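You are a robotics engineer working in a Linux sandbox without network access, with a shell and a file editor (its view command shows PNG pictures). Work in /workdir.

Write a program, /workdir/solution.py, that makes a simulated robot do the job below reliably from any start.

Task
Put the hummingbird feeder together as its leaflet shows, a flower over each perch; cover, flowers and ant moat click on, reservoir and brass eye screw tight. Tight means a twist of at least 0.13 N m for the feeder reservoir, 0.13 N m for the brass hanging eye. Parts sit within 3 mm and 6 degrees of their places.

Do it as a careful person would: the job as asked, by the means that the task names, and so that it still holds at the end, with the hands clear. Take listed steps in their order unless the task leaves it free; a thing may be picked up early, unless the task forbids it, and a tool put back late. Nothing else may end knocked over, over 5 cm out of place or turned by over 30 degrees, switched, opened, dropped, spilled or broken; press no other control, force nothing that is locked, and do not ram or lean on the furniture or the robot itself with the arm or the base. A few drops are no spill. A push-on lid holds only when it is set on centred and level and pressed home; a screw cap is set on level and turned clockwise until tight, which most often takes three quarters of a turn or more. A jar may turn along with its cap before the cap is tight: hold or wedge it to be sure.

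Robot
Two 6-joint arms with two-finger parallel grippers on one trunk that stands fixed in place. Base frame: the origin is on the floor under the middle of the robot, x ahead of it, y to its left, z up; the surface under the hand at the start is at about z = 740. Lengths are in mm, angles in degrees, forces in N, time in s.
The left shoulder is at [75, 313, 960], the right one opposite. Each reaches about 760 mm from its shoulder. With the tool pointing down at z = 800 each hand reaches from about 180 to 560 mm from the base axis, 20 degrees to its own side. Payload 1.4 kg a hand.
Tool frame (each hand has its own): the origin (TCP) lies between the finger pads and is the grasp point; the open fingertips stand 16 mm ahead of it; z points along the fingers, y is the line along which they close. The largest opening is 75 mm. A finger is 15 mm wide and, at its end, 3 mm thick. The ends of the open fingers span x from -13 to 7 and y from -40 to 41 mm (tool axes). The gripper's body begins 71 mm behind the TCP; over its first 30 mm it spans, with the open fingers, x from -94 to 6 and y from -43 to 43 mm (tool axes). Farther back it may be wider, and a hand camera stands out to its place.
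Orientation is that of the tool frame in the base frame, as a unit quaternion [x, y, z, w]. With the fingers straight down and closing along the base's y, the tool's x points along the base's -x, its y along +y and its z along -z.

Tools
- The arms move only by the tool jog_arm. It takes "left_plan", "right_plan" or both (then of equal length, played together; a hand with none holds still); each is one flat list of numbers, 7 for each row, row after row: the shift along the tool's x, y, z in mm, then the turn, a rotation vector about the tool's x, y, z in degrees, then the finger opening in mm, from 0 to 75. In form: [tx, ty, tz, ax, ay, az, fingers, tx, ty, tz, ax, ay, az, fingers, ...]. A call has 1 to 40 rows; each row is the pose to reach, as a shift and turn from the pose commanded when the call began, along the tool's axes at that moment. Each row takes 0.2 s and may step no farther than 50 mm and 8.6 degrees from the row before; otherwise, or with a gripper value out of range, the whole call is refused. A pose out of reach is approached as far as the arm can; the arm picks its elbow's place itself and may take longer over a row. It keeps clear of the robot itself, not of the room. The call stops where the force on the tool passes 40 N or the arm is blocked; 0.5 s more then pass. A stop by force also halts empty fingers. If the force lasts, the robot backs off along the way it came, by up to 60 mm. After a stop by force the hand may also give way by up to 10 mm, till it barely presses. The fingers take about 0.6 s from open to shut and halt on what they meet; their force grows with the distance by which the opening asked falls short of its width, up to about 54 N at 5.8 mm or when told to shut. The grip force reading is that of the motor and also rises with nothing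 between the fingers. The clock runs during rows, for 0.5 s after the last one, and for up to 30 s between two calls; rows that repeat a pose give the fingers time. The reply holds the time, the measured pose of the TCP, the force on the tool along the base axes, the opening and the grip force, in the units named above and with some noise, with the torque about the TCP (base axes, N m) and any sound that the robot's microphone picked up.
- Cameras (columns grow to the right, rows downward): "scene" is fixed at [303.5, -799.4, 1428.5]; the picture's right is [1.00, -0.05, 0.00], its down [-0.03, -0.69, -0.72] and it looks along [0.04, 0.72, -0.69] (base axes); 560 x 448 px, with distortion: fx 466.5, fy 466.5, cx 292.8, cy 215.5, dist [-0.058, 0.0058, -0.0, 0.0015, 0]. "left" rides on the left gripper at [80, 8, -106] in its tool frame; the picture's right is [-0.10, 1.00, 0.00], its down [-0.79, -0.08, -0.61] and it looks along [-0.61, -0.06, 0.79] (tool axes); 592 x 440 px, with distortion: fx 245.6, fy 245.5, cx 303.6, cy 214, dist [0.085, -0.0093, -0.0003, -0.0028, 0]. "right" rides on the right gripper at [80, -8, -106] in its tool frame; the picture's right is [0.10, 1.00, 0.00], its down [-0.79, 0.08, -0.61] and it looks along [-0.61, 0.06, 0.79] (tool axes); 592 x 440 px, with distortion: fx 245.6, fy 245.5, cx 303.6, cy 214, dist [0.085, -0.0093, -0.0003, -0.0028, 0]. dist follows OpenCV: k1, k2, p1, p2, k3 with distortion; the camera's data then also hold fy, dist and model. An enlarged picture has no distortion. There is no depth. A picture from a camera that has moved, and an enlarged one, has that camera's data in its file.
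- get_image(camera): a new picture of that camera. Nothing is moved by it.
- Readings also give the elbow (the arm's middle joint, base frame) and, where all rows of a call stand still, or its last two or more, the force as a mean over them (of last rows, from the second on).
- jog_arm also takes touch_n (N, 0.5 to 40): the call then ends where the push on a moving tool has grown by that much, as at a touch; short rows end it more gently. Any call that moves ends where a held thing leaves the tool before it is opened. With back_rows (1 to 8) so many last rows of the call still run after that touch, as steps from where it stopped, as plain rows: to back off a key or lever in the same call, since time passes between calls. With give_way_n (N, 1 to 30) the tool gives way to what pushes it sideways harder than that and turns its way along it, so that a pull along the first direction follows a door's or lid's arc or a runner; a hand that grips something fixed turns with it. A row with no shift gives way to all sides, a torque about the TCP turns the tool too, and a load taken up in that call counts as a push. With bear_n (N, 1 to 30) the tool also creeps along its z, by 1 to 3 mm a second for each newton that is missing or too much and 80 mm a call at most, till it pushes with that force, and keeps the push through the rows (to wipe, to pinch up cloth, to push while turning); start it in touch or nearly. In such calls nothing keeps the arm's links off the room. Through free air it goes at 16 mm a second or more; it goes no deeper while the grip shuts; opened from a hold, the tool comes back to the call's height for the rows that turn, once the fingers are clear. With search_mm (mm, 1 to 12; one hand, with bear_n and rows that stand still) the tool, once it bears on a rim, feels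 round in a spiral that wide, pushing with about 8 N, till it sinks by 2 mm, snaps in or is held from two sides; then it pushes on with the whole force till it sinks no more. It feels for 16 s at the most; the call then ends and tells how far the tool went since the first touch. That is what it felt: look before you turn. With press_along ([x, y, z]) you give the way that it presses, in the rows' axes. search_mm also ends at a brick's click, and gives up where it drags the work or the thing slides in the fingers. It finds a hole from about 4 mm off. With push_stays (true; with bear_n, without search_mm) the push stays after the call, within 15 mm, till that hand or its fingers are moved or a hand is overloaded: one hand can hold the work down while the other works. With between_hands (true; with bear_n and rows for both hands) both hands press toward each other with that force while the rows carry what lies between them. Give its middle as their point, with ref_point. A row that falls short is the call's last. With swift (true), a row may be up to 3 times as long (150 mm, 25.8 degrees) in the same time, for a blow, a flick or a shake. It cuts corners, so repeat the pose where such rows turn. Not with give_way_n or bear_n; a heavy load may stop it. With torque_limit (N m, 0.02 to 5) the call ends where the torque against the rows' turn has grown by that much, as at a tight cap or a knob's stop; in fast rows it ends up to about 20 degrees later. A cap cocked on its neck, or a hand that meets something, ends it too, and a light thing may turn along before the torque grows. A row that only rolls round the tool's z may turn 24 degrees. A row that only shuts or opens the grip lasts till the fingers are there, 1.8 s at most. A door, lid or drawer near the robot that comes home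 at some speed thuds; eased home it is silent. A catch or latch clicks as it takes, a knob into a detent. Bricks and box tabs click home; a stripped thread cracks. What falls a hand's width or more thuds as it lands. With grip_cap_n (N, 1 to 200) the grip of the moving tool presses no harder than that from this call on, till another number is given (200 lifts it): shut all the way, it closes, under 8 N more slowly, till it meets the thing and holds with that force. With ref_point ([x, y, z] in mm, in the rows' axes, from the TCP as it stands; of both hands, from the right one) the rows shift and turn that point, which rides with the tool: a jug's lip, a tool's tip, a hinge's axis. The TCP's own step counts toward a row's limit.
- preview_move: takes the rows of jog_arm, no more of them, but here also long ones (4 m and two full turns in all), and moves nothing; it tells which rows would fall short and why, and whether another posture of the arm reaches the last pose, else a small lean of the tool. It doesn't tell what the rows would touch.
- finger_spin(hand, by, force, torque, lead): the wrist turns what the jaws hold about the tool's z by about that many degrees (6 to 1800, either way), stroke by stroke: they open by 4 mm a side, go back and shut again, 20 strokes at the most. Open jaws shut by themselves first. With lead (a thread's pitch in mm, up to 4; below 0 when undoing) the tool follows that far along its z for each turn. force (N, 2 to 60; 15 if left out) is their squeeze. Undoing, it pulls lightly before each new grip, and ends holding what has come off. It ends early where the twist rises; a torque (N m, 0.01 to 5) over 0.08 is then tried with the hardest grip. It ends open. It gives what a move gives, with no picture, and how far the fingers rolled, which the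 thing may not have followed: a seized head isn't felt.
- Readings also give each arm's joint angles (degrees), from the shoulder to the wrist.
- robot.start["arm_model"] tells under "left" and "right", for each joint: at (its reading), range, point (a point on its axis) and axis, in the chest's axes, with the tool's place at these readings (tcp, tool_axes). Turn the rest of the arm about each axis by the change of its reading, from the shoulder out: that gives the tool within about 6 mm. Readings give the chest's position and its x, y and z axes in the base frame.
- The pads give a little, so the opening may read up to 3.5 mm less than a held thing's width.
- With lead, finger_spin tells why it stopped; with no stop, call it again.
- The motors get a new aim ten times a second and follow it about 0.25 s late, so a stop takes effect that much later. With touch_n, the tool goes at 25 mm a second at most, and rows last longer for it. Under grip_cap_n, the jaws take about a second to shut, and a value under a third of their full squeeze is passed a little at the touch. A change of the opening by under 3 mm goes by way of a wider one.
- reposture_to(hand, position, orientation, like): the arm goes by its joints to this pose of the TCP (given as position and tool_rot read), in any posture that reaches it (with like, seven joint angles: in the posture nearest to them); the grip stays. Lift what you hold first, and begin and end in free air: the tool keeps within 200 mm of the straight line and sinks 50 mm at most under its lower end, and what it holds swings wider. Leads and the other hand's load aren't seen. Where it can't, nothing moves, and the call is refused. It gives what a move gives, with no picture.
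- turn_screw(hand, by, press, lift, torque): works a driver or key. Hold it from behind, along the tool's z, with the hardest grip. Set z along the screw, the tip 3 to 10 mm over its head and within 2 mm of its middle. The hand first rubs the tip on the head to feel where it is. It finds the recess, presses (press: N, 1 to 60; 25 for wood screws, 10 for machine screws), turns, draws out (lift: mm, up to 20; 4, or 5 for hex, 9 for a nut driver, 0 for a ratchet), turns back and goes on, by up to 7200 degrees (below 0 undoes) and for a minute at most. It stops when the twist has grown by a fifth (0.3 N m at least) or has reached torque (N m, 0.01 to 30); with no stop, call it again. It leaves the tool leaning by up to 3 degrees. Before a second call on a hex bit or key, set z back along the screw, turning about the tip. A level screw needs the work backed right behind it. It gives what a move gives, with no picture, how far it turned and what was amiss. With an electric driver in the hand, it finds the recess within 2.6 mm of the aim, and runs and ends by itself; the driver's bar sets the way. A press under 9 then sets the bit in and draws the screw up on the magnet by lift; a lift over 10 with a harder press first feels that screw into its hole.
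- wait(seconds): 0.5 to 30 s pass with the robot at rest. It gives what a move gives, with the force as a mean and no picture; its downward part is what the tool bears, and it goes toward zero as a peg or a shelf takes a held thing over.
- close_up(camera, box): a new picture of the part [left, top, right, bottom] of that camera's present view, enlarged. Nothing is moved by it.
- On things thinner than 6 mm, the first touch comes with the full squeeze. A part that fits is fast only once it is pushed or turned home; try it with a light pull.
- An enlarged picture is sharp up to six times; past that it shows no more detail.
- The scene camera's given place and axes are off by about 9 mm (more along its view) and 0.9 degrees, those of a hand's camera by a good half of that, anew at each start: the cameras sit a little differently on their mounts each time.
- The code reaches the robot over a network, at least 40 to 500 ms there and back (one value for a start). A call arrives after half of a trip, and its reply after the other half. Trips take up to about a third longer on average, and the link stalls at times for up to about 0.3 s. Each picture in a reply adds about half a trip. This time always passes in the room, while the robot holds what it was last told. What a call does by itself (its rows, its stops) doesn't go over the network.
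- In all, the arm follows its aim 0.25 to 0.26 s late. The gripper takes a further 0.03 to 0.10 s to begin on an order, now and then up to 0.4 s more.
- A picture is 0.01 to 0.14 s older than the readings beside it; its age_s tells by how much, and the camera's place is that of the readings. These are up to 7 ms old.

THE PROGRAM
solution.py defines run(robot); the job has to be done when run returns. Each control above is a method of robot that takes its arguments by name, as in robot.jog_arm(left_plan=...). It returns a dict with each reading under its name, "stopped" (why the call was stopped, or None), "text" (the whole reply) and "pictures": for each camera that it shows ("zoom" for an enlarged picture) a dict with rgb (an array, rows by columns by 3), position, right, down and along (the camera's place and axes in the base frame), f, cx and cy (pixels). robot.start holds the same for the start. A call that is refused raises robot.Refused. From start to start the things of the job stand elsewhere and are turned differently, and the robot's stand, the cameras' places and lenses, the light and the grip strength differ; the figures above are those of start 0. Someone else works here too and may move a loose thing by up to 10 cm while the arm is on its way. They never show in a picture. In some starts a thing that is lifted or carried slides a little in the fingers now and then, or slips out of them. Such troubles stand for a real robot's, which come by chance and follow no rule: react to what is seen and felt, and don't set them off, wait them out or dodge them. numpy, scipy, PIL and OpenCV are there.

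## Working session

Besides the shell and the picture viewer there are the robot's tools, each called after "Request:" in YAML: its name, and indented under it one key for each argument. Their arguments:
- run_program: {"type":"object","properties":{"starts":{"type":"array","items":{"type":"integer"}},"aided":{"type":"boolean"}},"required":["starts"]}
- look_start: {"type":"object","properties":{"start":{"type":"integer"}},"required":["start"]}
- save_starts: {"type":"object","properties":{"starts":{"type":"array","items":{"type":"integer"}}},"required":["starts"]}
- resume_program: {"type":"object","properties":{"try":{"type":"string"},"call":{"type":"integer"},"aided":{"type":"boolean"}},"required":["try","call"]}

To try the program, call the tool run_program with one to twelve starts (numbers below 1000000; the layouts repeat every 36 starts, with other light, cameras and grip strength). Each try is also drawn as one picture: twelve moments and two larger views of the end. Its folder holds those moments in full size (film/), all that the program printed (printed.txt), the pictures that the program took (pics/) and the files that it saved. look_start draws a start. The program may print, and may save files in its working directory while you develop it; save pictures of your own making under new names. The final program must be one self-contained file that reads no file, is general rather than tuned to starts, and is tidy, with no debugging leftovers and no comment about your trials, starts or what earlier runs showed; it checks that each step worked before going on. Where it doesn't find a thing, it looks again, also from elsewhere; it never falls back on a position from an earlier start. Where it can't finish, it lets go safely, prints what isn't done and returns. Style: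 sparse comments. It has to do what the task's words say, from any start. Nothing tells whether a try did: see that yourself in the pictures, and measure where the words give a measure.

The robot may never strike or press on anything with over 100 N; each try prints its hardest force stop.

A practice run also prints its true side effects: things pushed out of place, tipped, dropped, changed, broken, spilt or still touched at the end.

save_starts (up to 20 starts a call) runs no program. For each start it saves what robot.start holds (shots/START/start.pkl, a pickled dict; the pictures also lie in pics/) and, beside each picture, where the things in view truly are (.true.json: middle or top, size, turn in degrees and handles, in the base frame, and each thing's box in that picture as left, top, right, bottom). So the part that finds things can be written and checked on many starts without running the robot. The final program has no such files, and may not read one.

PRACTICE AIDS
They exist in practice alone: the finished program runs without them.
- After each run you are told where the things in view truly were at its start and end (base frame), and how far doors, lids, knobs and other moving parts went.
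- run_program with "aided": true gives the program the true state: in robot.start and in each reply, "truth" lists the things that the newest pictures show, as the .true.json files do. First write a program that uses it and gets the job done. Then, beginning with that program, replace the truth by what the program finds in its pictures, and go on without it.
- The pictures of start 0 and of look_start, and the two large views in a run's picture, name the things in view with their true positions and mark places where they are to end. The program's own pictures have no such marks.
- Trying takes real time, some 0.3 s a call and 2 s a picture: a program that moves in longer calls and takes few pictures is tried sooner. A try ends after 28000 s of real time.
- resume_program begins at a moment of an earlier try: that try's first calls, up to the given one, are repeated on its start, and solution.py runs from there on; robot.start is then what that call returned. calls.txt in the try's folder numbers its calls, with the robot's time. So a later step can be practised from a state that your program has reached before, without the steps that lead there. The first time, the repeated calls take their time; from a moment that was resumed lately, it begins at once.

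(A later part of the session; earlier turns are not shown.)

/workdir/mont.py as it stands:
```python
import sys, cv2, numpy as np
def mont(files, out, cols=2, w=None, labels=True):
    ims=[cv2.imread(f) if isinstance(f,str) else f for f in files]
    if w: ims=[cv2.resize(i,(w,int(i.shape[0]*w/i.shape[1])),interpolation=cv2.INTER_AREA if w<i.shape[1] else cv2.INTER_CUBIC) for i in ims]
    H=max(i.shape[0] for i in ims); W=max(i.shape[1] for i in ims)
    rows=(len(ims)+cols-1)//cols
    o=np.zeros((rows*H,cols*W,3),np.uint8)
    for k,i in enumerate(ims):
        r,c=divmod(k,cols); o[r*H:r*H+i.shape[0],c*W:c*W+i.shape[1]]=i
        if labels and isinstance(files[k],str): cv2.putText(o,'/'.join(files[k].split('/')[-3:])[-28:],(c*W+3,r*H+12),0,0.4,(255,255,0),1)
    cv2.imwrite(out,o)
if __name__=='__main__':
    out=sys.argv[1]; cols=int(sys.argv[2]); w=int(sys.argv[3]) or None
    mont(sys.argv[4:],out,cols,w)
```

View /workdir/tmp/a.png

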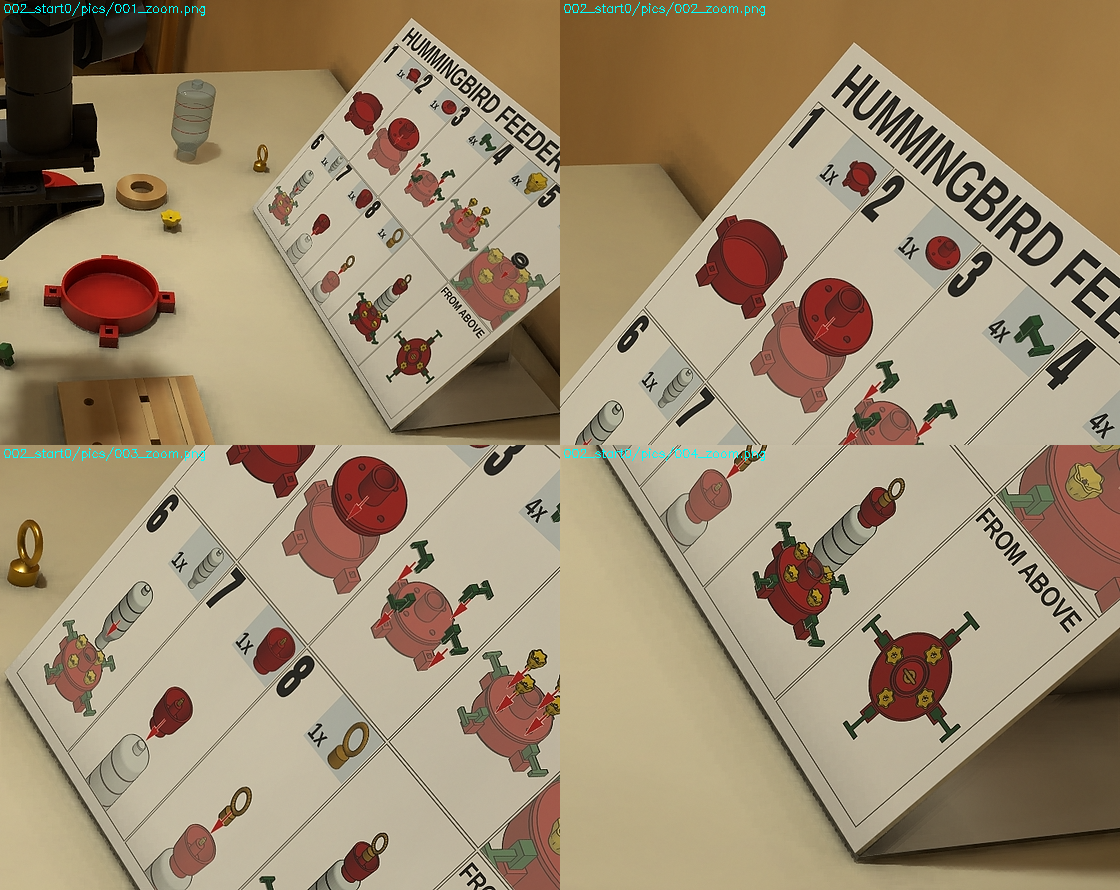

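View /workdir/tmp/b.png

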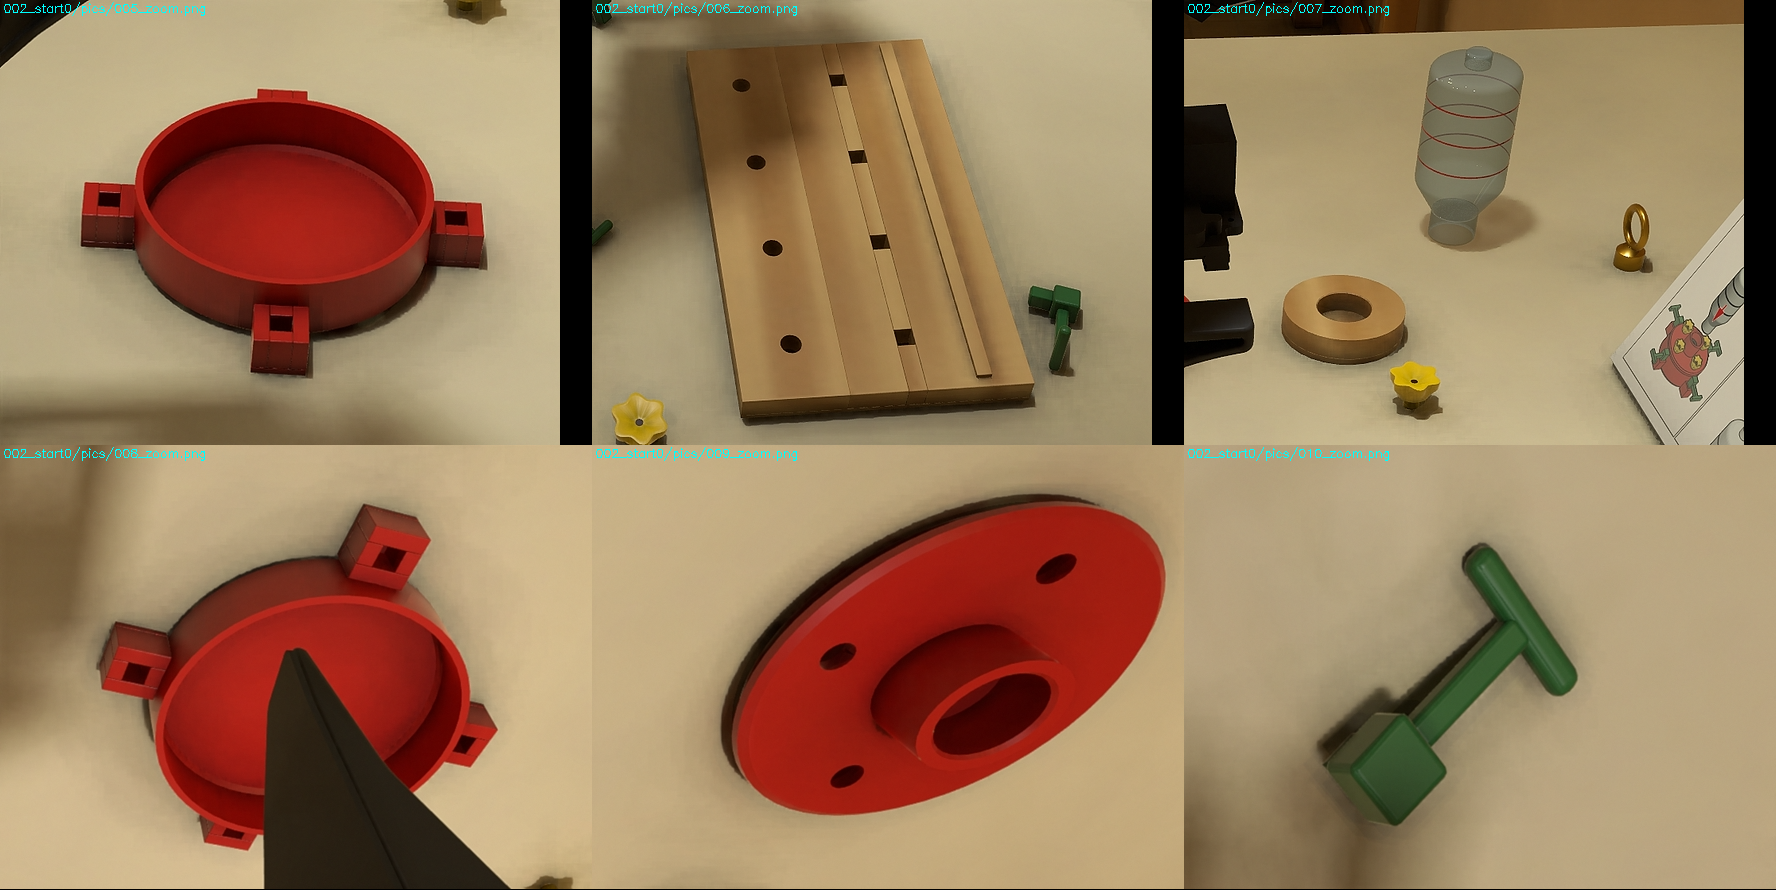

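View /workdir/tmp/c.png

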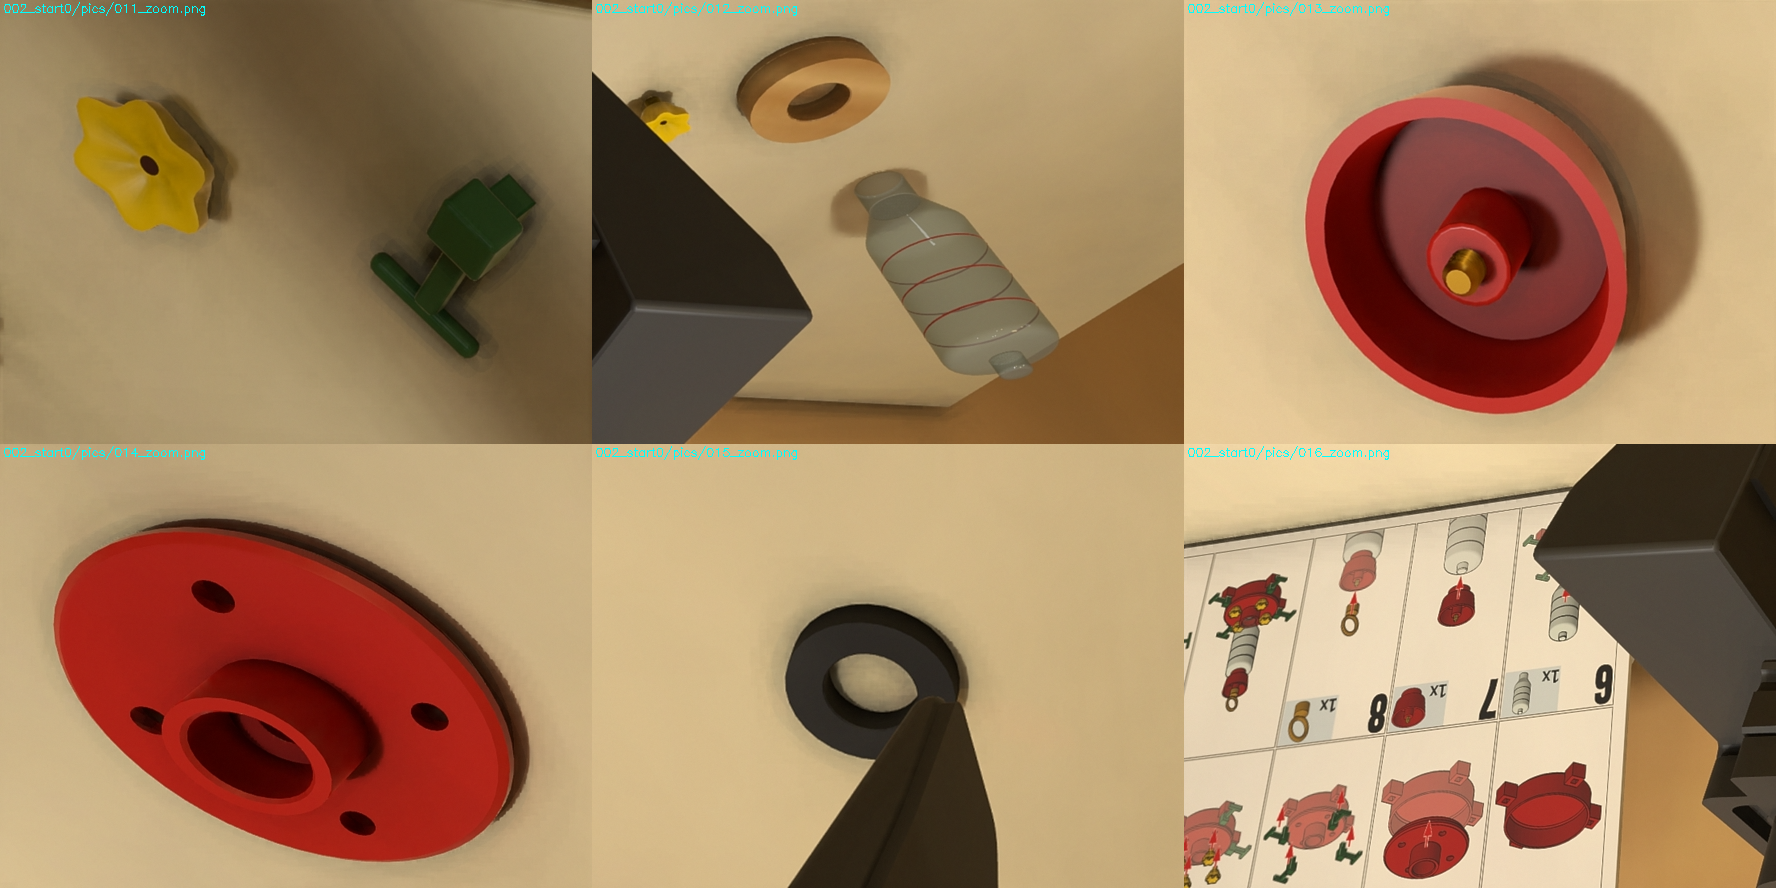

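```bash
cd /workdir; ls shots/0 shots/0/pics; cat shots/0/pics/000_scene.true.json | head -c 1500; python3 mont.py tmp/a.png 4 480 shots/{0,1,2,3,4,5,6,7,8,9,10,11}/pics/000_scene.png
python3 - <<'EOF'
import json,pickle
for s in range(20):
    T={}
    for c in ('scene','left','right'):
        d=json.load(open(f'shots/{s}/pics/000_{c}.true.json'))
        L=d if isinstance(d,list) else d.get('things',d)
        for t in L:
            T[(t['name'],tuple(t['centre']))]=t
    st=pickle.load(open(f'shots/{s}/start.pkl','rb'))
    print(s,len(T),st['left_position'],st['right_position'],st['chest position'],st['pictures']['scene']['position'])
    print('   ',' | '.join(f"{k[0].replace('feeder ','')[:7]} {int(k[1][0])},{int(k[1][1])},{int(k[1][2])} t{t['tilt']}" for k,t in sorted(T.items())))
EOF
```

```text
shots/0:
pics
start.pkl

shots/0/pics:
000_left.json
000_left.png
000_left.true.json
000_right.json
000_right.png
000_right.true.json
000_scene.json
000_scene.png
000_scene.true.json
{"time_s": 0.0, "things": [{"name": "feeder base", "centre": [455.0, 12.0, 754.0], "size": [159.0, 159.0, 28.0], "yaw": -98.0, "tilt": 0, "foot_top_z": [740.0, 768.0], "box": [315, 166, 387, 217]}, {"name": "perch", "centre": [417.0, -461.0, 747.0], "size": [45.0, 30.0, 26.0], "yaw": -153.0, "tilt": 23, "foot_top_z": [726.0, 768.0], "box": [350, 379, 382, 410]}, {"name": "perch", "centre": [553.0, -342.0, 751.0], "size": [45.0, 30.0, 26.0], "yaw": -111.0, "tilt": 90, "foot_top_z": [732.0, 771.0], "box": [429, 310, 446, 337]}, {"name": "perch", "centre": [298.0, -255.0, 747.0], "size": [45.0, 30.0, 26.0], "yaw": -45.0, "tilt": 23, "foot_top_z": [726.0, 768.0], "box": [274, 276, 299, 302]}, {"name": "perch", "centre": [314.0, -77.0, 747.0], "size": [45.0, 30.0, 26.0], "yaw": 137.0, "tilt": 23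, "foot_top_z": [726.0, 768.0], "box": [276, 213, 298, 228]}, {"name": "rubber gasket", "centre": [425.0, 442.0, 743.0], "size": [29.0, 29.0, 6.0], "yaw": 1.0, "tilt": 0, "foot_top_z": [740.0, 746.0]}, {"name": "feeder cover", "centre": [389.0, 254.0, 756.0], "size": [119.0, 119.0, 33.0], "yaw": -96.0, "tilt": 0, "foot_top_z": [740.0, 773.0], "box": [314, 120, 333, 129]}, {"name": "feeder flower", "centre": [561.0, 170.0, 750.0], "size": [26.0, 26.0, 21.0], "yaw": -179.0, "tilt": 0, "foot_top_z": [740.0, 761.0], "box": [379, 141, 390, 152]}, {"name": "feeder flower", "centre": [319.0, 38.0, 750.0], "size": [26.0, 26.0, 21.0], "yaw": -5.0, "tilt": 0, "foot_top_z": [740.0, 761.0], "box": [2830 16 [306.8, 543.4, 958.1] [314.6, -117.4, 956.5] [0.1, 0.3, 960.0] [ 303.5 -799.4 1428.5]
    ant moa 308,459,761 t0 | bottle  535,250,748 t0 | brass h 726,315,761 t0 | drying  455,-259,749 t0 | base 455,12,754 t0 | cover 389,254,756 t0 | flower 286,-321,750 t0 | flower 319,38,750 t0 | flower 330,-395,750 t0 | flower 561,170,750 t0 | reservo 623,357,802 t0 | perch 298,-255,747 t23 | perch 314,-77,747 t23 | perch 417,-461,747 t23 | perch 553,-342,751 t90 | rubber  425,442,743 t0
1 15 [282.9, 423.8, 954.9] [352.1, -278.5, 956.8] [-0.0, 0.1, 959.8] [ 294.4 -637.  1707.8]
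    ant moa 573,239,761 t0 | brass h 529,299,761 t0 | drying  495,-385,749 t0 | base 575,-79,754 t0 | cover 389,63,756 t0 | flower 351,-242,750 t0 | flower 455,-577,750 t0 | flower 536,-221,750 t0 | flower 680,-388,750 t0 | reservo 690,157,802 t0 | perch 350,-349,747 t23 | perch 366,-132,747 t23 | perch 607,-492,747 t23 | perch 669,-287,747 t23 | rubber  462,286,743 t0
2 16 [297.9, 137.4, 960.3] [258.7, -465.5, 953.5] [0.0, -0.1, 960.1] [  69.2  755.5 1405.3]
    ant moa 554,328,761 t0 | bottle  485,200,748 t0 | brass h 260,338,761 t0 | drying  395,-285,749 t0 | base 399,-27,754 t0 | cover 317,239,756 t0 | flower 242,-329,750 t0 | flower 255,-271,750 t0 | flower 283,-448,750 t0 | flower 557,-173,750 t0 | reservo 477,274,802 t0 | perch 542,-276,747 t23 | perch 552,-41,747 t23 | perch 565,-408,747 t23 | perch 579,-129,747 t23 | rubber  309,425,743 t0
3 16 [299.2, 153.4, 996.5] [308.2, -300.9, 992.2] [-0.2, -0.1, 960.2] [ 152.3    3.  1841. ]
    ant moa 558,365,761 t0 | bottle  485,200,748 t0 | brass h 435,438,761 t0 | drying  354,-311,749 t0 | base 402,4,754 t0 | cover 333,204,756 t0 | flower 419,-201,749 t58 | flower 543,-77,750 t0 | flower 564,-173,750 t0 | flower 568,-238,750 t0 | reservo 277,333,802 t0 | perch 235,-75,747 t23 | perch 246,23,747 t23 | perch 247,-290,751 t90 | perch 512,-430,747 t23 | rubber  653,221,743 t0
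4 15 [287.0, 416.5, 956.0] [329.0, -219.4, 956.7] [-0.1, 0.1, 960.0] [ 179.1 -796.9 1472.8]
    ant moa 553,308,761 t0 | brass h 653,108,761 t0 | drying  495,-335,749 t0 | base 537,-82,754 t0 | cover 421,184,756 t0 | flower 352,-502,750 t0 | flower 405,-421,749 t58 | flower 456,-525,750 t0 | flower 640,-231,750 t0 | reservo 477,420,802 t0 | perch 351,-205,747 t23 | perch 375,-99,747 t23 | perch 578,-235,754 t2 | perch 598,-465,747 t23 | rubber  492,71,743 t0
5 16 [320.6, 230.2, 956.3] [296.5, -402.9, 952.4] [-0.0, 0.0, 960.1] [  -3.5 1062.7 1731.5]
    ant moa 461,594,761 t0 | bottle  585,350,748 t0 | brass h 640,432,761 t0 | drying  495,-135,749 t0 | base 528,137,754 t0 | cover 417,341,756 t0 | flower 351,14,750 t0 | flower 392,-349,750 t0 | flower 396,-118,750 t0 | flower 627,6,750 t0 | reservo 354,158,802 t0 | perch 342,-191,747 t23 | perch 359,-43,747 t23 | perch 518,-357,747 t23 | perch 637,-58,747 t23 | rubber  494,502,743 t0
6 16 [263.8, 83.8, 1006.7] [350.3, -178.2, 957.3] [0.1, -0.0, 959.9] [ 333.  -926.2 1481.6]
    ant moa 618,242,761 t0 | bottle  485,100,748 t0 | brass h 522,170,761 t0 | drying  395,-385,749 t0 | base 481,-131,754 t0 | cover 339,116,756 t0 | flower 275,-308,750 t0 | flower 359,-150,750 t0 | flower 462,-597,750 t0 | flower 583,-409,750 t0 | reservo 469,275,802 t0 | perch 254,-508,747 t23 | perch 317,-585,747 t23 | perch 350,-4,747 t23 | perch 547,25,747 t23 | rubber  299,328,743 t0
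7 16 [292.3, 161.2, 1016.3] [265.6, -454.6, 953.6] [-0.0, -0.1, 960.0] [ 177.2  137.5 1811.4]
    ant moa 412,383,761 t0 | bottle  485,150,748 t0 | brass h 423,297,761 t0 | drying  488,-348,749 t0 | base 488,-39,754 t0 | cover 285,142,756 t0 | flower 232,-52,750 t0 | flower 386,-171,750 t0 | flower 553,-167,750 t0 | flower 580,-385,749 t58 | reservo 304,337,802 t0 | perch 298,-435,747 t23 | perch 308,-216,747 t23 | perch 333,-74,747 t23 | perch 483,-171,747 t23 | rubber  291,-11,743 t0
8 16 [317.6, 100.8, 957.4] [300.0, -144.4, 986.8] [-0.1, -0.1, 960.0] [  64.3 -655.7 1574.8]
    ant moa 639,247,761 t0 | bottle  585,150,748 t0 | brass h 509,88,761 t0 | drying  495,-335,749 t0 | base 422,-93,754 t0 | cover 371,145,756 t0 | flower 387,-265,750 t0 | flower 402,-547,750 t0 | flower 530,36,750 t0 | flower 634,-242,750 t0 | reservo 371,357,802 t0 | perch 344,-401,747 t23 | perch 578,-76,747 t23 | perch 623,2,747 t23 | perch 641,-174,747 t23 | rubber  371,261,743 t0
9 16 [266.4, 43.1, 959.6] [290.1, -164.5, 977.4] [-0.1, -0.0, 959.9] [ 117.2 -777.3 1607. ]
    ant moa 648,308,761 t0 | bottle  485,150,748 t0 | brass h 272,276,761 t0 | drying  395,-335,749 t0 | base 487,-64,754 t0 | cover 338,158,756 t0 | flower 240,-489,750 t0 | flower 263,-57,750 t0 | flower 315,26,750 t0 | flower 324,-52,750 t0 | reservo 454,314,802 t0 | perch 254,-292,747 t23 | perch 268,-168,747 t23 | perch 295,-450,751 t90 | perch 531,-361,747 t23 | rubber  458,344,743 t0
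10 16 [275.6, 438.7, 984.4] [351.2, -179.5, 957.6] [-0.2, -0.0, 959.9] [ 208.2 -840.9 1436.6]
    ant moa 600,249,761 t0 | bottle  485,150,748 t0 | brass h 508,68,761 t0 | drying  488,-367,749 t0 | base 357,-62,754 t0 | cover 328,152,756 t0 | flower 247,-286,750 t0 | flower 428,-451,757 t0 | flower 523,5,750 t0 | flower 536,-71,750 t0 | reservo 308,302,802 t0 | perch 244,-348,747 t23 | perch 311,-289,747 t23 | perch 341,-381,747 t23 | perch 492,-519,751 t90 | rubber  479,332,743 t0
11 16 [339.2, 263.2, 955.6] [318.9, -90.7, 957.9] [0.0, 0.1, 959.8] [ 185.   312.4 1816.6]
    ant moa 487,369,761 t0 | bottle  485,250,748 t0 | brass h 524,465,761 t0 | drying  395,-235,749 t0 | base 321,63,754 t0 | cover 338,295,756 t0 | flower 282,-387,750 t0 | flower 441,-69,750 t0 | flower 532,-102,750 t0 | leaflet 732,20,873 t0 | reservo 503,83,802 t0 | perch 253,-241,747 t23 | perch 262,-87,747 t23 | perch 490,2,747 t23 | perch 583,-30,747 t23 | rubber  237,415,743 t0
12 16 [321.0, 102.1, 956.5] [245.6, -485.8, 1006.6] [-0.0, 0.3, 960.2] [ -119.4 -1050.9  2217.6]
    ant moa 533,300,761 t0 | bottle  535,100,748 t0 | brass h 491,180,761 t0 | drying  445,-385,749 t0 | base 574,-142,754 t0 | cover 396,-8,756 t0 | flower 298,-115,750 t0 | flower 320,-351,750 t0 | flower 331,-434,750 t0 | flower 557,-267,750 t0 | reservo 536,-8,802 t0 | perch 309,-527,747 t23 | perch 396,-207,747 t23 | perch 649,-450,747 t23 | perch 664,-352,747 t23 | rubber  341,200,743 t0
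13 16 [351.8, 178.5, 956.0] [278.1, -433.4, 953.9] [-0.1, 0.0, 960.1] [  57.9  739.6 1378.7]
    ant moa 560,428,761 t0 | bottle  585,250,748 t0 | brass h 632,17,761 t0 | drying  495,-235,749 t0 | base 515,50,754 t0 | cover 440,344,756 t0 | flower 337,-376,750 t0 | flower 351,-287,750 t0 | flower 381,-159,750 t0 | flower 645,-45,750 t0 | reservo 381,121,802 t0 | perch 388,27,747 t23 | perch 456,-423,747 t23 | perch 661,-211,747 t23 | perch 703,-343,747 t23 | rubber  641,154,743 t0
14 16 [303.7, 137.6, 996.9] [269.1, -70.2, 1020.9] [0.0, 0.2, 960.0] [-284.8 1235.9 2004.3]
    ant moa 491,496,761 t0 | bottle  535,250,748 t0 | brass h 426,160,761 t0 | drying  449,-241,749 t0 | base 458,27,754 t0 | cover 363,299,756 t0 | flower 283,-47,750 t0 | flower 335,-223,750 t0 | flower 372,-108,749 t57 | flower 649,-2,750 t0 | reservo 616,298,802 t0 | perch 304,-335,747 t23 | perch 334,-427,747 t23 | perch 518,-337,757 t0 | perch 640,100,747 t23 | rubber  417,476,743 t0
15 16 [321.2, 91.8, 958.2] [342.8, -196.2, 957.2] [0.1, -0.0, 960.1] [   52.5 -1447.4  1828.7]
    ant moa 635,292,761 t0 | bottle  585,200,748 t0 | brass h 597,84,761 t0 | drying  495,-285,749 t0 | base 468,-11,754 t0 | cover 439,288,756 t0 | flower 334,-54,750 t0 | flower 357,-187,750 t0 | flower 598,-57,750 t0 | flower 638,-492,750 t0 | reservo 673,5,802 t0 | perch 357,-273,747 t23 | perch 416,125,747 t23 | perch 462,-473,747 t23 | perch 626,-218,747 t23 | rubber  396,430,743 t0
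16 16 [299.6, 146.6, 1018.2] [318.6, -99.3, 957.4] [-0.1, -0.0, 960.1] [  93.2  740.5 1480.5]
    ant moa 439,434,761 t0 | bottle  485,250,748 t0 | brass h 219,141,761 t0 | drying  395,-235,749 t0 | base 362,79,754 t0 | cover 323,260,756 t0 | flower 275,-141,750 t0 | flower 293,-41,750 t0 | flower 310,-425,750 t0 | flower 556,-189,750 t0 | reservo 488,355,802 t0 | perch 247,-322,747 t23 | perch 344,-81,747 t23 | perch 529,115,747 t23 | perch 560,-436,747 t23 | rubber  273,432,743 t0
17 15 [256.4, 90.7, 1004.9] [263.4, -456.4, 1003.6] [0.1, 0.1, 960.0] [  44.4  732.8 1379.1]
    ant moa 684,420,761 t0 | brass h 476,10,761 t0 | drying  545,-285,749 t0 | base 635,-13,754 t0 | cover 478,247,756 t0 | flower 383,-93,750 t0 | flower 393,-340,750 t0 | flower 438,-392,750 t0 | flower 465,-60,750 t0 | reservo 671,304,802 t0 | perch 385,-181,747 t23 | perch 435,-289,747 t23 | perch 692,-192,747 t23 | perch 711,-305,747 t23 | rubber  414,-1,743 t0
18 16 [324.9, 438.2, 955.0] [310.8, -359.9, 952.6] [-0.1, -0.0, 959.9] [  67.2  -87.8 1848.1]
    ant moa 337,544,761 t0 | bottle  435,300,748 t0 | brass h 508,419,761 t0 | drying  345,-185,749 t0 | base 392,95,754 t0 | cover 248,348,756 t0 | flower 189,-256,750 t0 | flower 525,-50,750 t0 | flower 528,-354,750 t0 | flower 555,36,750 t0 | reservo 420,397,802 t0 | perch 232,-163,747 t23 | perch 268,7,747 t23 | perch 450,-394,747 t23 | perch 510,-114,747 t23 | rubber  198,101,743 t0
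19 16 [346.9, 192.8, 957.0] [267.2, -447.3, 955.4] [-0.1, 0.1, 959.9] [  -9.9  735.7 1493.9]
    ant moa 552,495,761 t0 | bottle  535,250,748 t0 | brass h 337,361,761 t0 | drying  507,-195,749 t0 | base 445,53,754 t0 | cover 362,252,756 t0 | flower 304,-103,750 t0 | flower 374,-154,750 t0 | flower 616,-40,750 t0 | flower 641,-383,750 t0 | reservo 487,375,802 t0 | perch 428,-98,754 t3 | perch 434,-454,747 t23 | perch 589,13,747 t23 | perch 594,-296,754 t2 | rubber  449,475,743 t0
```

View /workdir/tmp/a.png

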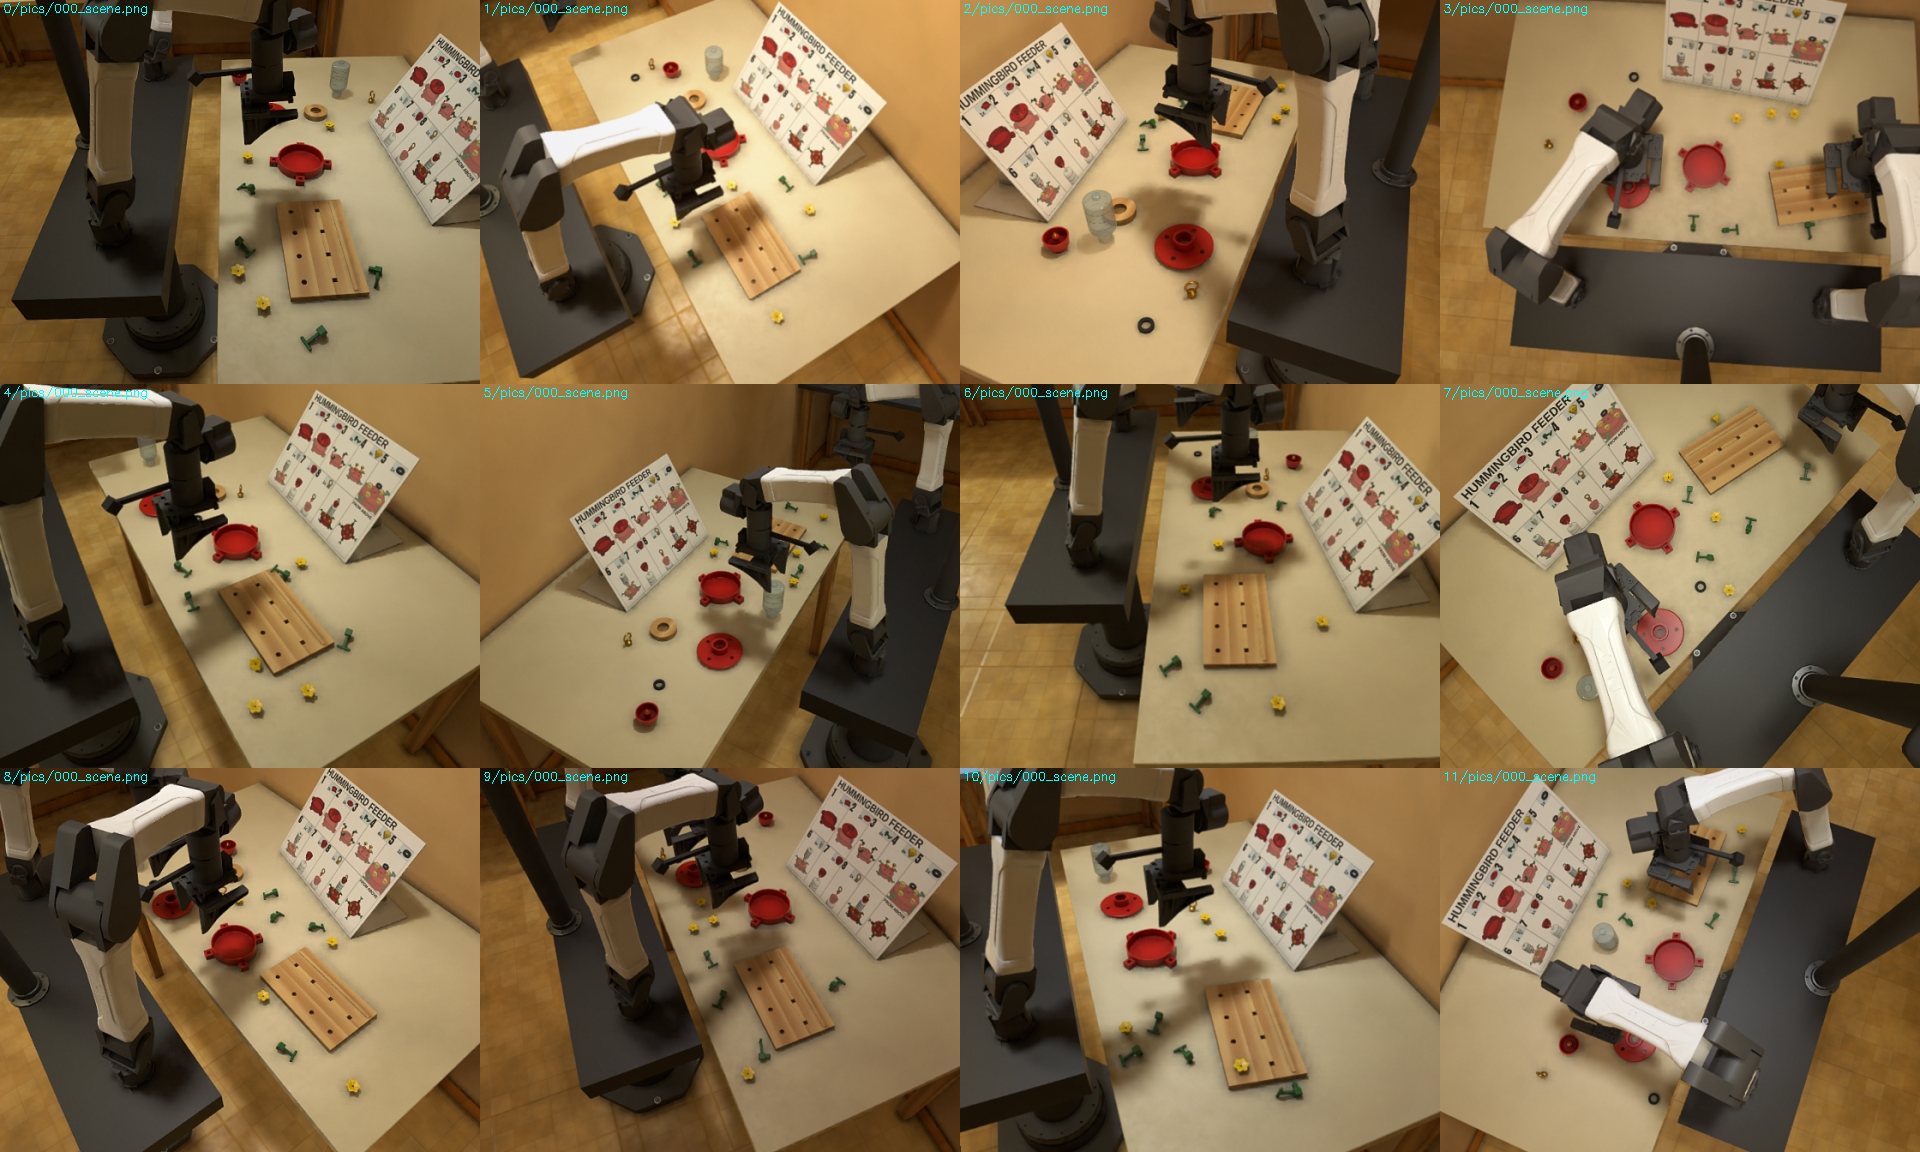

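```bash
cd /workdir; python3 - <<'EOF'
import json,pickle,collections
S=collections.defaultdict(set)
for s in range(20):
    for c in ('scene','left','right'):
        for t in json.load(open(f'shots/{s}/pics/000_{c}.true.json'))['things']:
            S[t['name']].add(tuple(t['size']))
    st=pickle.load(open(f'shots/{s}/start.pkl','rb'))
    p=st['pictures']
    print(s,[ (c,p[c]['rgb'].shape[:2],p[c]['f'],p[c]['cx'],p[c]['cy'],p[c].get('dist')[:2]) for c in p])
print(dict(S))
print(st.keys(), p['left'].keys())
EOF
python3 mont.py tmp/a.png 4 440 shots/{1,2,3,4,5,6,7,8,9,10,11,12}/pics/000_left.png
```

```text
0 [('scene', (448, 560), 466.5, 292.8, 215.5, array([-0.058 ,  0.0058])), ('right', (440, 592), 245.6, 303.6, 214.0, array([ 0.085 , -0.0093])), ('left', (440, 592), 245.6, 303.6, 214.0, array([ 0.085 , -0.0093]))]
1 [('scene', (448, 560), 456.6, 292.8, 215.5, array([-0.058 ,  0.0058])), ('right', (440, 592), 245.6, 303.6, 214.0, array([ 0.085 , -0.0093])), ('left', (440, 592), 245.6, 303.6, 214.0, array([ 0.085 , -0.0093]))]
2 [('scene', (448, 560), 514.3, 292.8, 215.5, array([-0.058 ,  0.0058])), ('right', (440, 592), 245.6, 303.6, 214.0, array([ 0.085 , -0.0093])), ('left', (440, 592), 245.6, 303.6, 214.0, array([ 0.085 , -0.0093]))]
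3 [('scene', (448, 560), 482.0, 292.8, 215.5, array([-0.058 ,  0.0058])), ('right', (440, 592), 245.6, 303.6, 214.0, array([ 0.085 , -0.0093])), ('left', (440, 592), 245.6, 303.6, 214.0, array([ 0.085 , -0.0093]))]
4 [('scene', (448, 560), 474.9, 292.8, 215.5, array([-0.058 ,  0.0058])), ('right', (440, 592), 245.6, 303.6, 214.0, array([ 0.085 , -0.0093])), ('left', (440, 592), 245.6, 303.6, 214.0, array([ 0.085 , -0.0093]))]
5 [('scene', (448, 560), 582.7, 292.8, 215.5, array([-0.058 ,  0.0058])), ('right', (440, 592), 245.6, 303.6, 214.0, array([ 0.085 , -0.0093])), ('left', (440, 592), 245.6, 303.6, 214.0, array([ 0.085 , -0.0093]))]
6 [('scene', (448, 560), 470.6, 292.8, 215.5, array([-0.058 ,  0.0058])), ('right', (440, 592), 245.6, 303.6, 214.0, array([ 0.085 , -0.0093])), ('left', (440, 592), 245.6, 303.6, 214.0, array([ 0.085 , -0.0093]))]
7 [('scene', (448, 560), 494.9, 292.8, 215.5, array([-0.058 ,  0.0058])), ('right', (440, 592), 245.6, 303.6, 214.0, array([ 0.085 , -0.0093])), ('left', (440, 592), 245.6, 303.6, 214.0, array([ 0.085 , -0.0093]))]
8 [('scene', (448, 560), 464.9, 292.8, 215.5, array([-0.058 ,  0.0058])), ('right', (440, 592), 245.6, 303.6, 214.0, array([ 0.085 , -0.0093])), ('left', (440, 592), 245.6, 303.6, 214.0, array([ 0.085 , -0.0093]))]
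9 [('scene', (448, 560), 482.2, 292.8, 215.5, array([-0.058 ,  0.0058])), ('right', (440, 592), 245.6, 303.6, 214.0, array([ 0.085 , -0.0093])), ('left', (440, 592), 245.6, 303.6, 214.0, array([ 0.085 , -0.0093]))]
10 [('scene', (448, 560), 495.9, 292.8, 215.5, array([-0.058 ,  0.0058])), ('right', (440, 592), 245.6, 303.6, 214.0, array([ 0.085 , -0.0093])), ('left', (440, 592), 245.6, 303.6, 214.0, array([ 0.085 , -0.0093]))]
11 [('scene', (448, 560), 475.9, 292.8, 215.5, array([-0.058 ,  0.0058])), ('right', (440, 592), 245.6, 303.6, 214.0, array([ 0.085 , -0.0093])), ('left', (440, 592), 245.6, 303.6, 214.0, array([ 0.085 , -0.0093]))]
12 [('scene', (448, 560), 581.5, 292.8, 215.5, array([-0.058 ,  0.0058])), ('right', (440, 592), 245.6, 303.6, 214.0, array([ 0.085 , -0.0093])), ('left', (440, 592), 245.6, 303.6, 214.0, array([ 0.085 , -0.0093]))]
13 [('scene', (448, 560), 492.0, 292.8, 215.5, array([-0.058 ,  0.0058])), ('right', (440, 592), 245.6, 303.6, 214.0, array([ 0.085 , -0.0093])), ('left', (440, 592), 245.6, 303.6, 214.0, array([ 0.085 , -0.0093]))]
14 [('scene', (448, 560), 581.5, 292.8, 215.5, array([-0.058 ,  0.0058])), ('right', (440, 592), 245.6, 303.6, 214.0, array([ 0.085 , -0.0093])), ('left', (440, 592), 245.6, 303.6, 214.0, array([ 0.085 , -0.0093]))]
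15 [('scene', (448, 560), 581.5, 292.8, 215.5, array([-0.058 ,  0.0058])), ('right', (440, 592), 245.6, 303.6, 214.0, array([ 0.085 , -0.0093])), ('left', (440, 592), 245.6, 303.6, 214.0, array([ 0.085 , -0.0093]))]
16 [('scene', (448, 560), 525.3, 292.8, 215.5, array([-0.058 ,  0.0058])), ('right', (440, 592), 245.6, 303.6, 214.0, array([ 0.085 , -0.0093])), ('left', (440, 592), 245.6, 303.6, 214.0, array([ 0.085 , -0.0093]))]
17 [('scene', (448, 560), 553.6, 292.8, 215.5, array([-0.058 ,  0.0058])), ('right', (440, 592), 245.6, 303.6, 214.0, array([ 0.085 , -0.0093])), ('left', (440, 592), 245.6, 303.6, 214.0, array([ 0.085 , -0.0093]))]
18 [('scene', (448, 560), 494.0, 292.8, 215.5, array([-0.058 ,  0.0058])), ('right', (440, 592), 245.6, 303.6, 214.0, array([ 0.085 , -0.0093])), ('left', (440, 592), 245.6, 303.6, 214.0, array([ 0.085 , -0.0093]))]
19 [('scene', (448, 560), 495.5, 292.8, 215.5, array([-0.058 ,  0.0058])), ('right', (440, 592), 245.6, 303.6, 214.0, array([ 0.085 , -0.0093])), ('left', (440, 592), 245.6, 303.6, 214.0, array([ 0.085 , -0.0093]))]
{'feeder base': {(159.0, 159.0, 28.0)}, 'perch': {(45.0, 30.0, 26.0)}, 'rubber gasket': {(29.0, 29.0, 6.0)}, 'feeder cover': {(119.0, 119.0, 33.0)}, 'feeder flower': {(26.0, 26.0, 21.0)}, 'feeder reservoir': {(56.0, 56.0, 124.0)}, 'ant moat': {(53.0, 53.0, 42.0)}, 'brass hanging eye': {(31.0, 18.0, 41.0)}, 'drying board': {(250.0, 150.0, 19.0)}, 'bottle stand': {(72.0, 72.0, 17.0)}, 'feeder leaflet': {(420.0, 193.0, 265.0)}}
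dict_keys(['stopped', 'text', 'time', 'left_position', 'left_tool_rot', 'left_wrist_force', 'left_ft_torque', 'left_width', 'left_grip_force', 'left_joint angles', 'left_elbow', 'right_position', 'right_tool_rot', 'right_wrist_force', 'right_ft_torque', 'right_width', 'right_grip_force', 'right_joint angles', 'right_elbow', 'chest position', 'chest axes', 'pictures', 'arm_model']) dict_keys(['position', 'right', 'down', 'along', 'f', 'cx', 'cy', 'fy', 'dist', 'model', 'age_s', 'rgb'])
```

View /workdir/tmp/a.png

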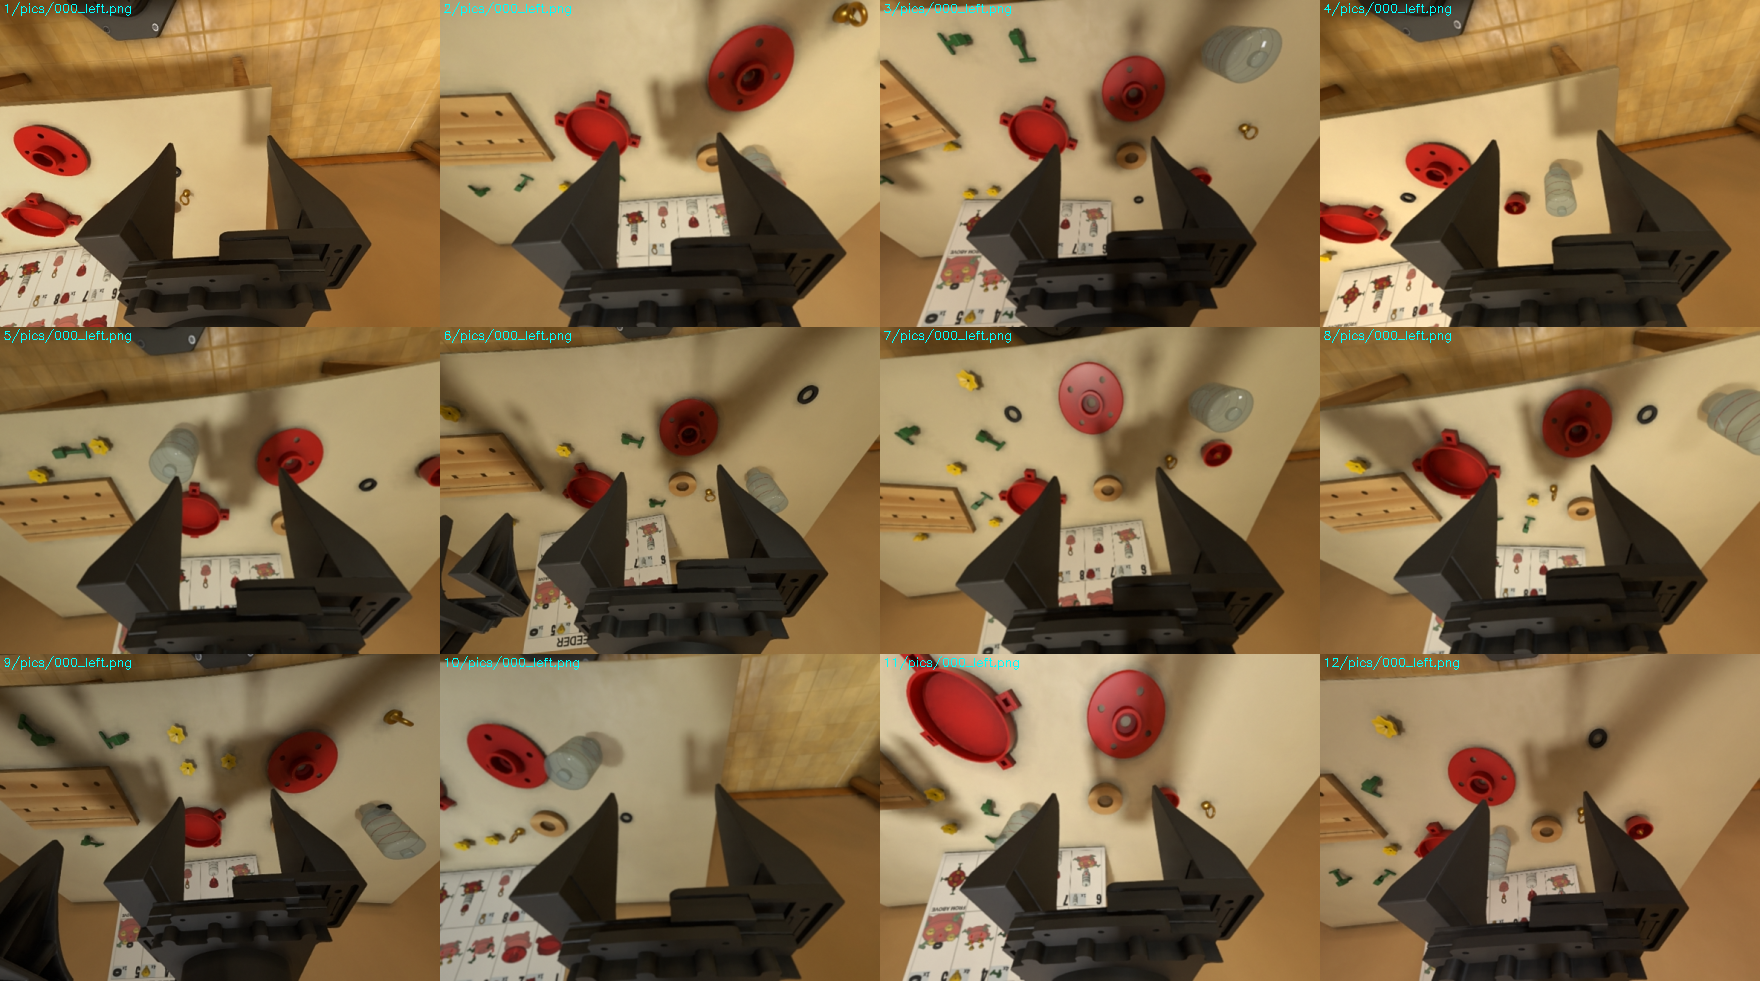

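```bash
cd /workdir; mkdir -p exp src; cat > exp/lib0.py <<'EOF'
import numpy as np, pickle, time
from scipy.spatial.transform import Rotation as Rot
np.set_printoptions(precision=2, suppress=True, linewidth=160)
DOWN=np.diag([-1.,1,-1])
def rv(v): return Rot.from_rotvec(np.asarray(v,float),degrees=True).as_matrix()
def tov(R): return Rot.from_matrix(R).as_rotvec(degrees=True)
def pose(R,p):
    T=np.eye(4); T[:3,:3]=R; T[:3,3]=p; return T
def meas(r,h): return pose(Rot.from_quat(r[h+'_tool_rot']).as_matrix(), r[h+'_position'])
class Rec:
    def __init__(s,robot):
        s.robot=robot; s.log=[('start',{},robot.start)]; s.last=robot.start
        s.cmd={h:meas(robot.start,h) for h in('left','right')}; s.w={'left':75,'right':75}
    def call(s,name,**k):
        t=time.time(); r=getattr(s.robot,name)(**k); r['_real']=time.time()-t
        s.log.append((name,k,r))
        if 'left_position' in r: s.last=r
        return r
    def save(s,n='log.pkl'): pickle.dump(s.log,open(n,'wb'))
    def go(s,h,T,w=None,step=40,hold=0,**k):
        C=s.cmd[h]; D=np.linalg.inv(C)@T; v=tov(D[:3,:3]); w=s.w[h] if w is None else w
        n=int(max(1,np.ceil(np.linalg.norm(D[:3,3])/step),np.ceil(np.linalg.norm(v)/8)))
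        rows=[]
        for i in list(range(1,n+1))+[n]*hold: rows+=[*(D[:3,3]*i/n),*(v*i/n),w]
        r=s.call('jog_arm',**{h+'_plan':[float(x) for x in rows]},**k); s.cmd[h]=T.copy(); s.w[h]=w
        return r
    def err(s,h,T=None):
        T=s.cmd[h] if T is None else T; M=meas(s.last,h)
        return M[:3,3]-T[:3,3], tov(M[:3,:3]@T[:3,:3].T)
    def show(s,h,tag=''):
        e=s.err(h); r=s.last
        print(tag,'t',r['time'],'err',e[0],e[1],'F',r[h+'_wrist_force'],'q',r[h+'_joint angles'],r['stopped'] or '')
EOF
cat > solution.py <<'EOF'
import sys; sys.path.insert(0,'/workdir/exp')
from lib0 import *
def run(robot):
    s=Rec(robot); h='right'
    T=pose(DOWN,[350,-200,900])
    r=s.call('reposture_to',hand=h,position=[350,-200,900],orientation=[0,1,0,0]); s.cmd[h]=T.copy()
    print(r['text']); print(r.keys())
    s.show(h,'reposture')
    r=s.call('wait',seconds=2); s.show(h,'wait')
    for ax in range(3):
        for d in [1]*8+[-1]*12+[1]*4:
            T[ax,3]+=d; r=s.go(h,T); s.show(h,f'ax{ax} {T[:3,3]}')
    print(r['text'], r.keys(), r['_real'], list(r.get('pictures',{})))
    for p in ([450,-200,900],[450,-200,820],[300,-200,820],[300,-400,820],[350,-50,820],[350,-50,950],[350,-200,900]):
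        T=pose(DOWN,p); s.go(h,T); s.show(h,str(p)); s.call('wait',seconds=1); s.show(h,'   wait')
    for a in (30,60,90,60,30,0,-30,-60,-90,0):
        T=pose(rv([0,0,a])@DOWN,[350,-200,900]); s.go(h,T); s.show(h,'yaw %d'%a)
    r=s.call('preview_move',right_plan=[-400,0,0,0,0,0,75]); print(r['text'],r.keys())
    r=s.call('get_image',camera='right'); print(r['text'],r.keys(),r['_real'])
    r=s.call('close_up',camera='right',box=[200,100,300,175]); print(r['text'],r.keys(),r['_real'])
    s.save()
EOF
```

```text
(no output)
```

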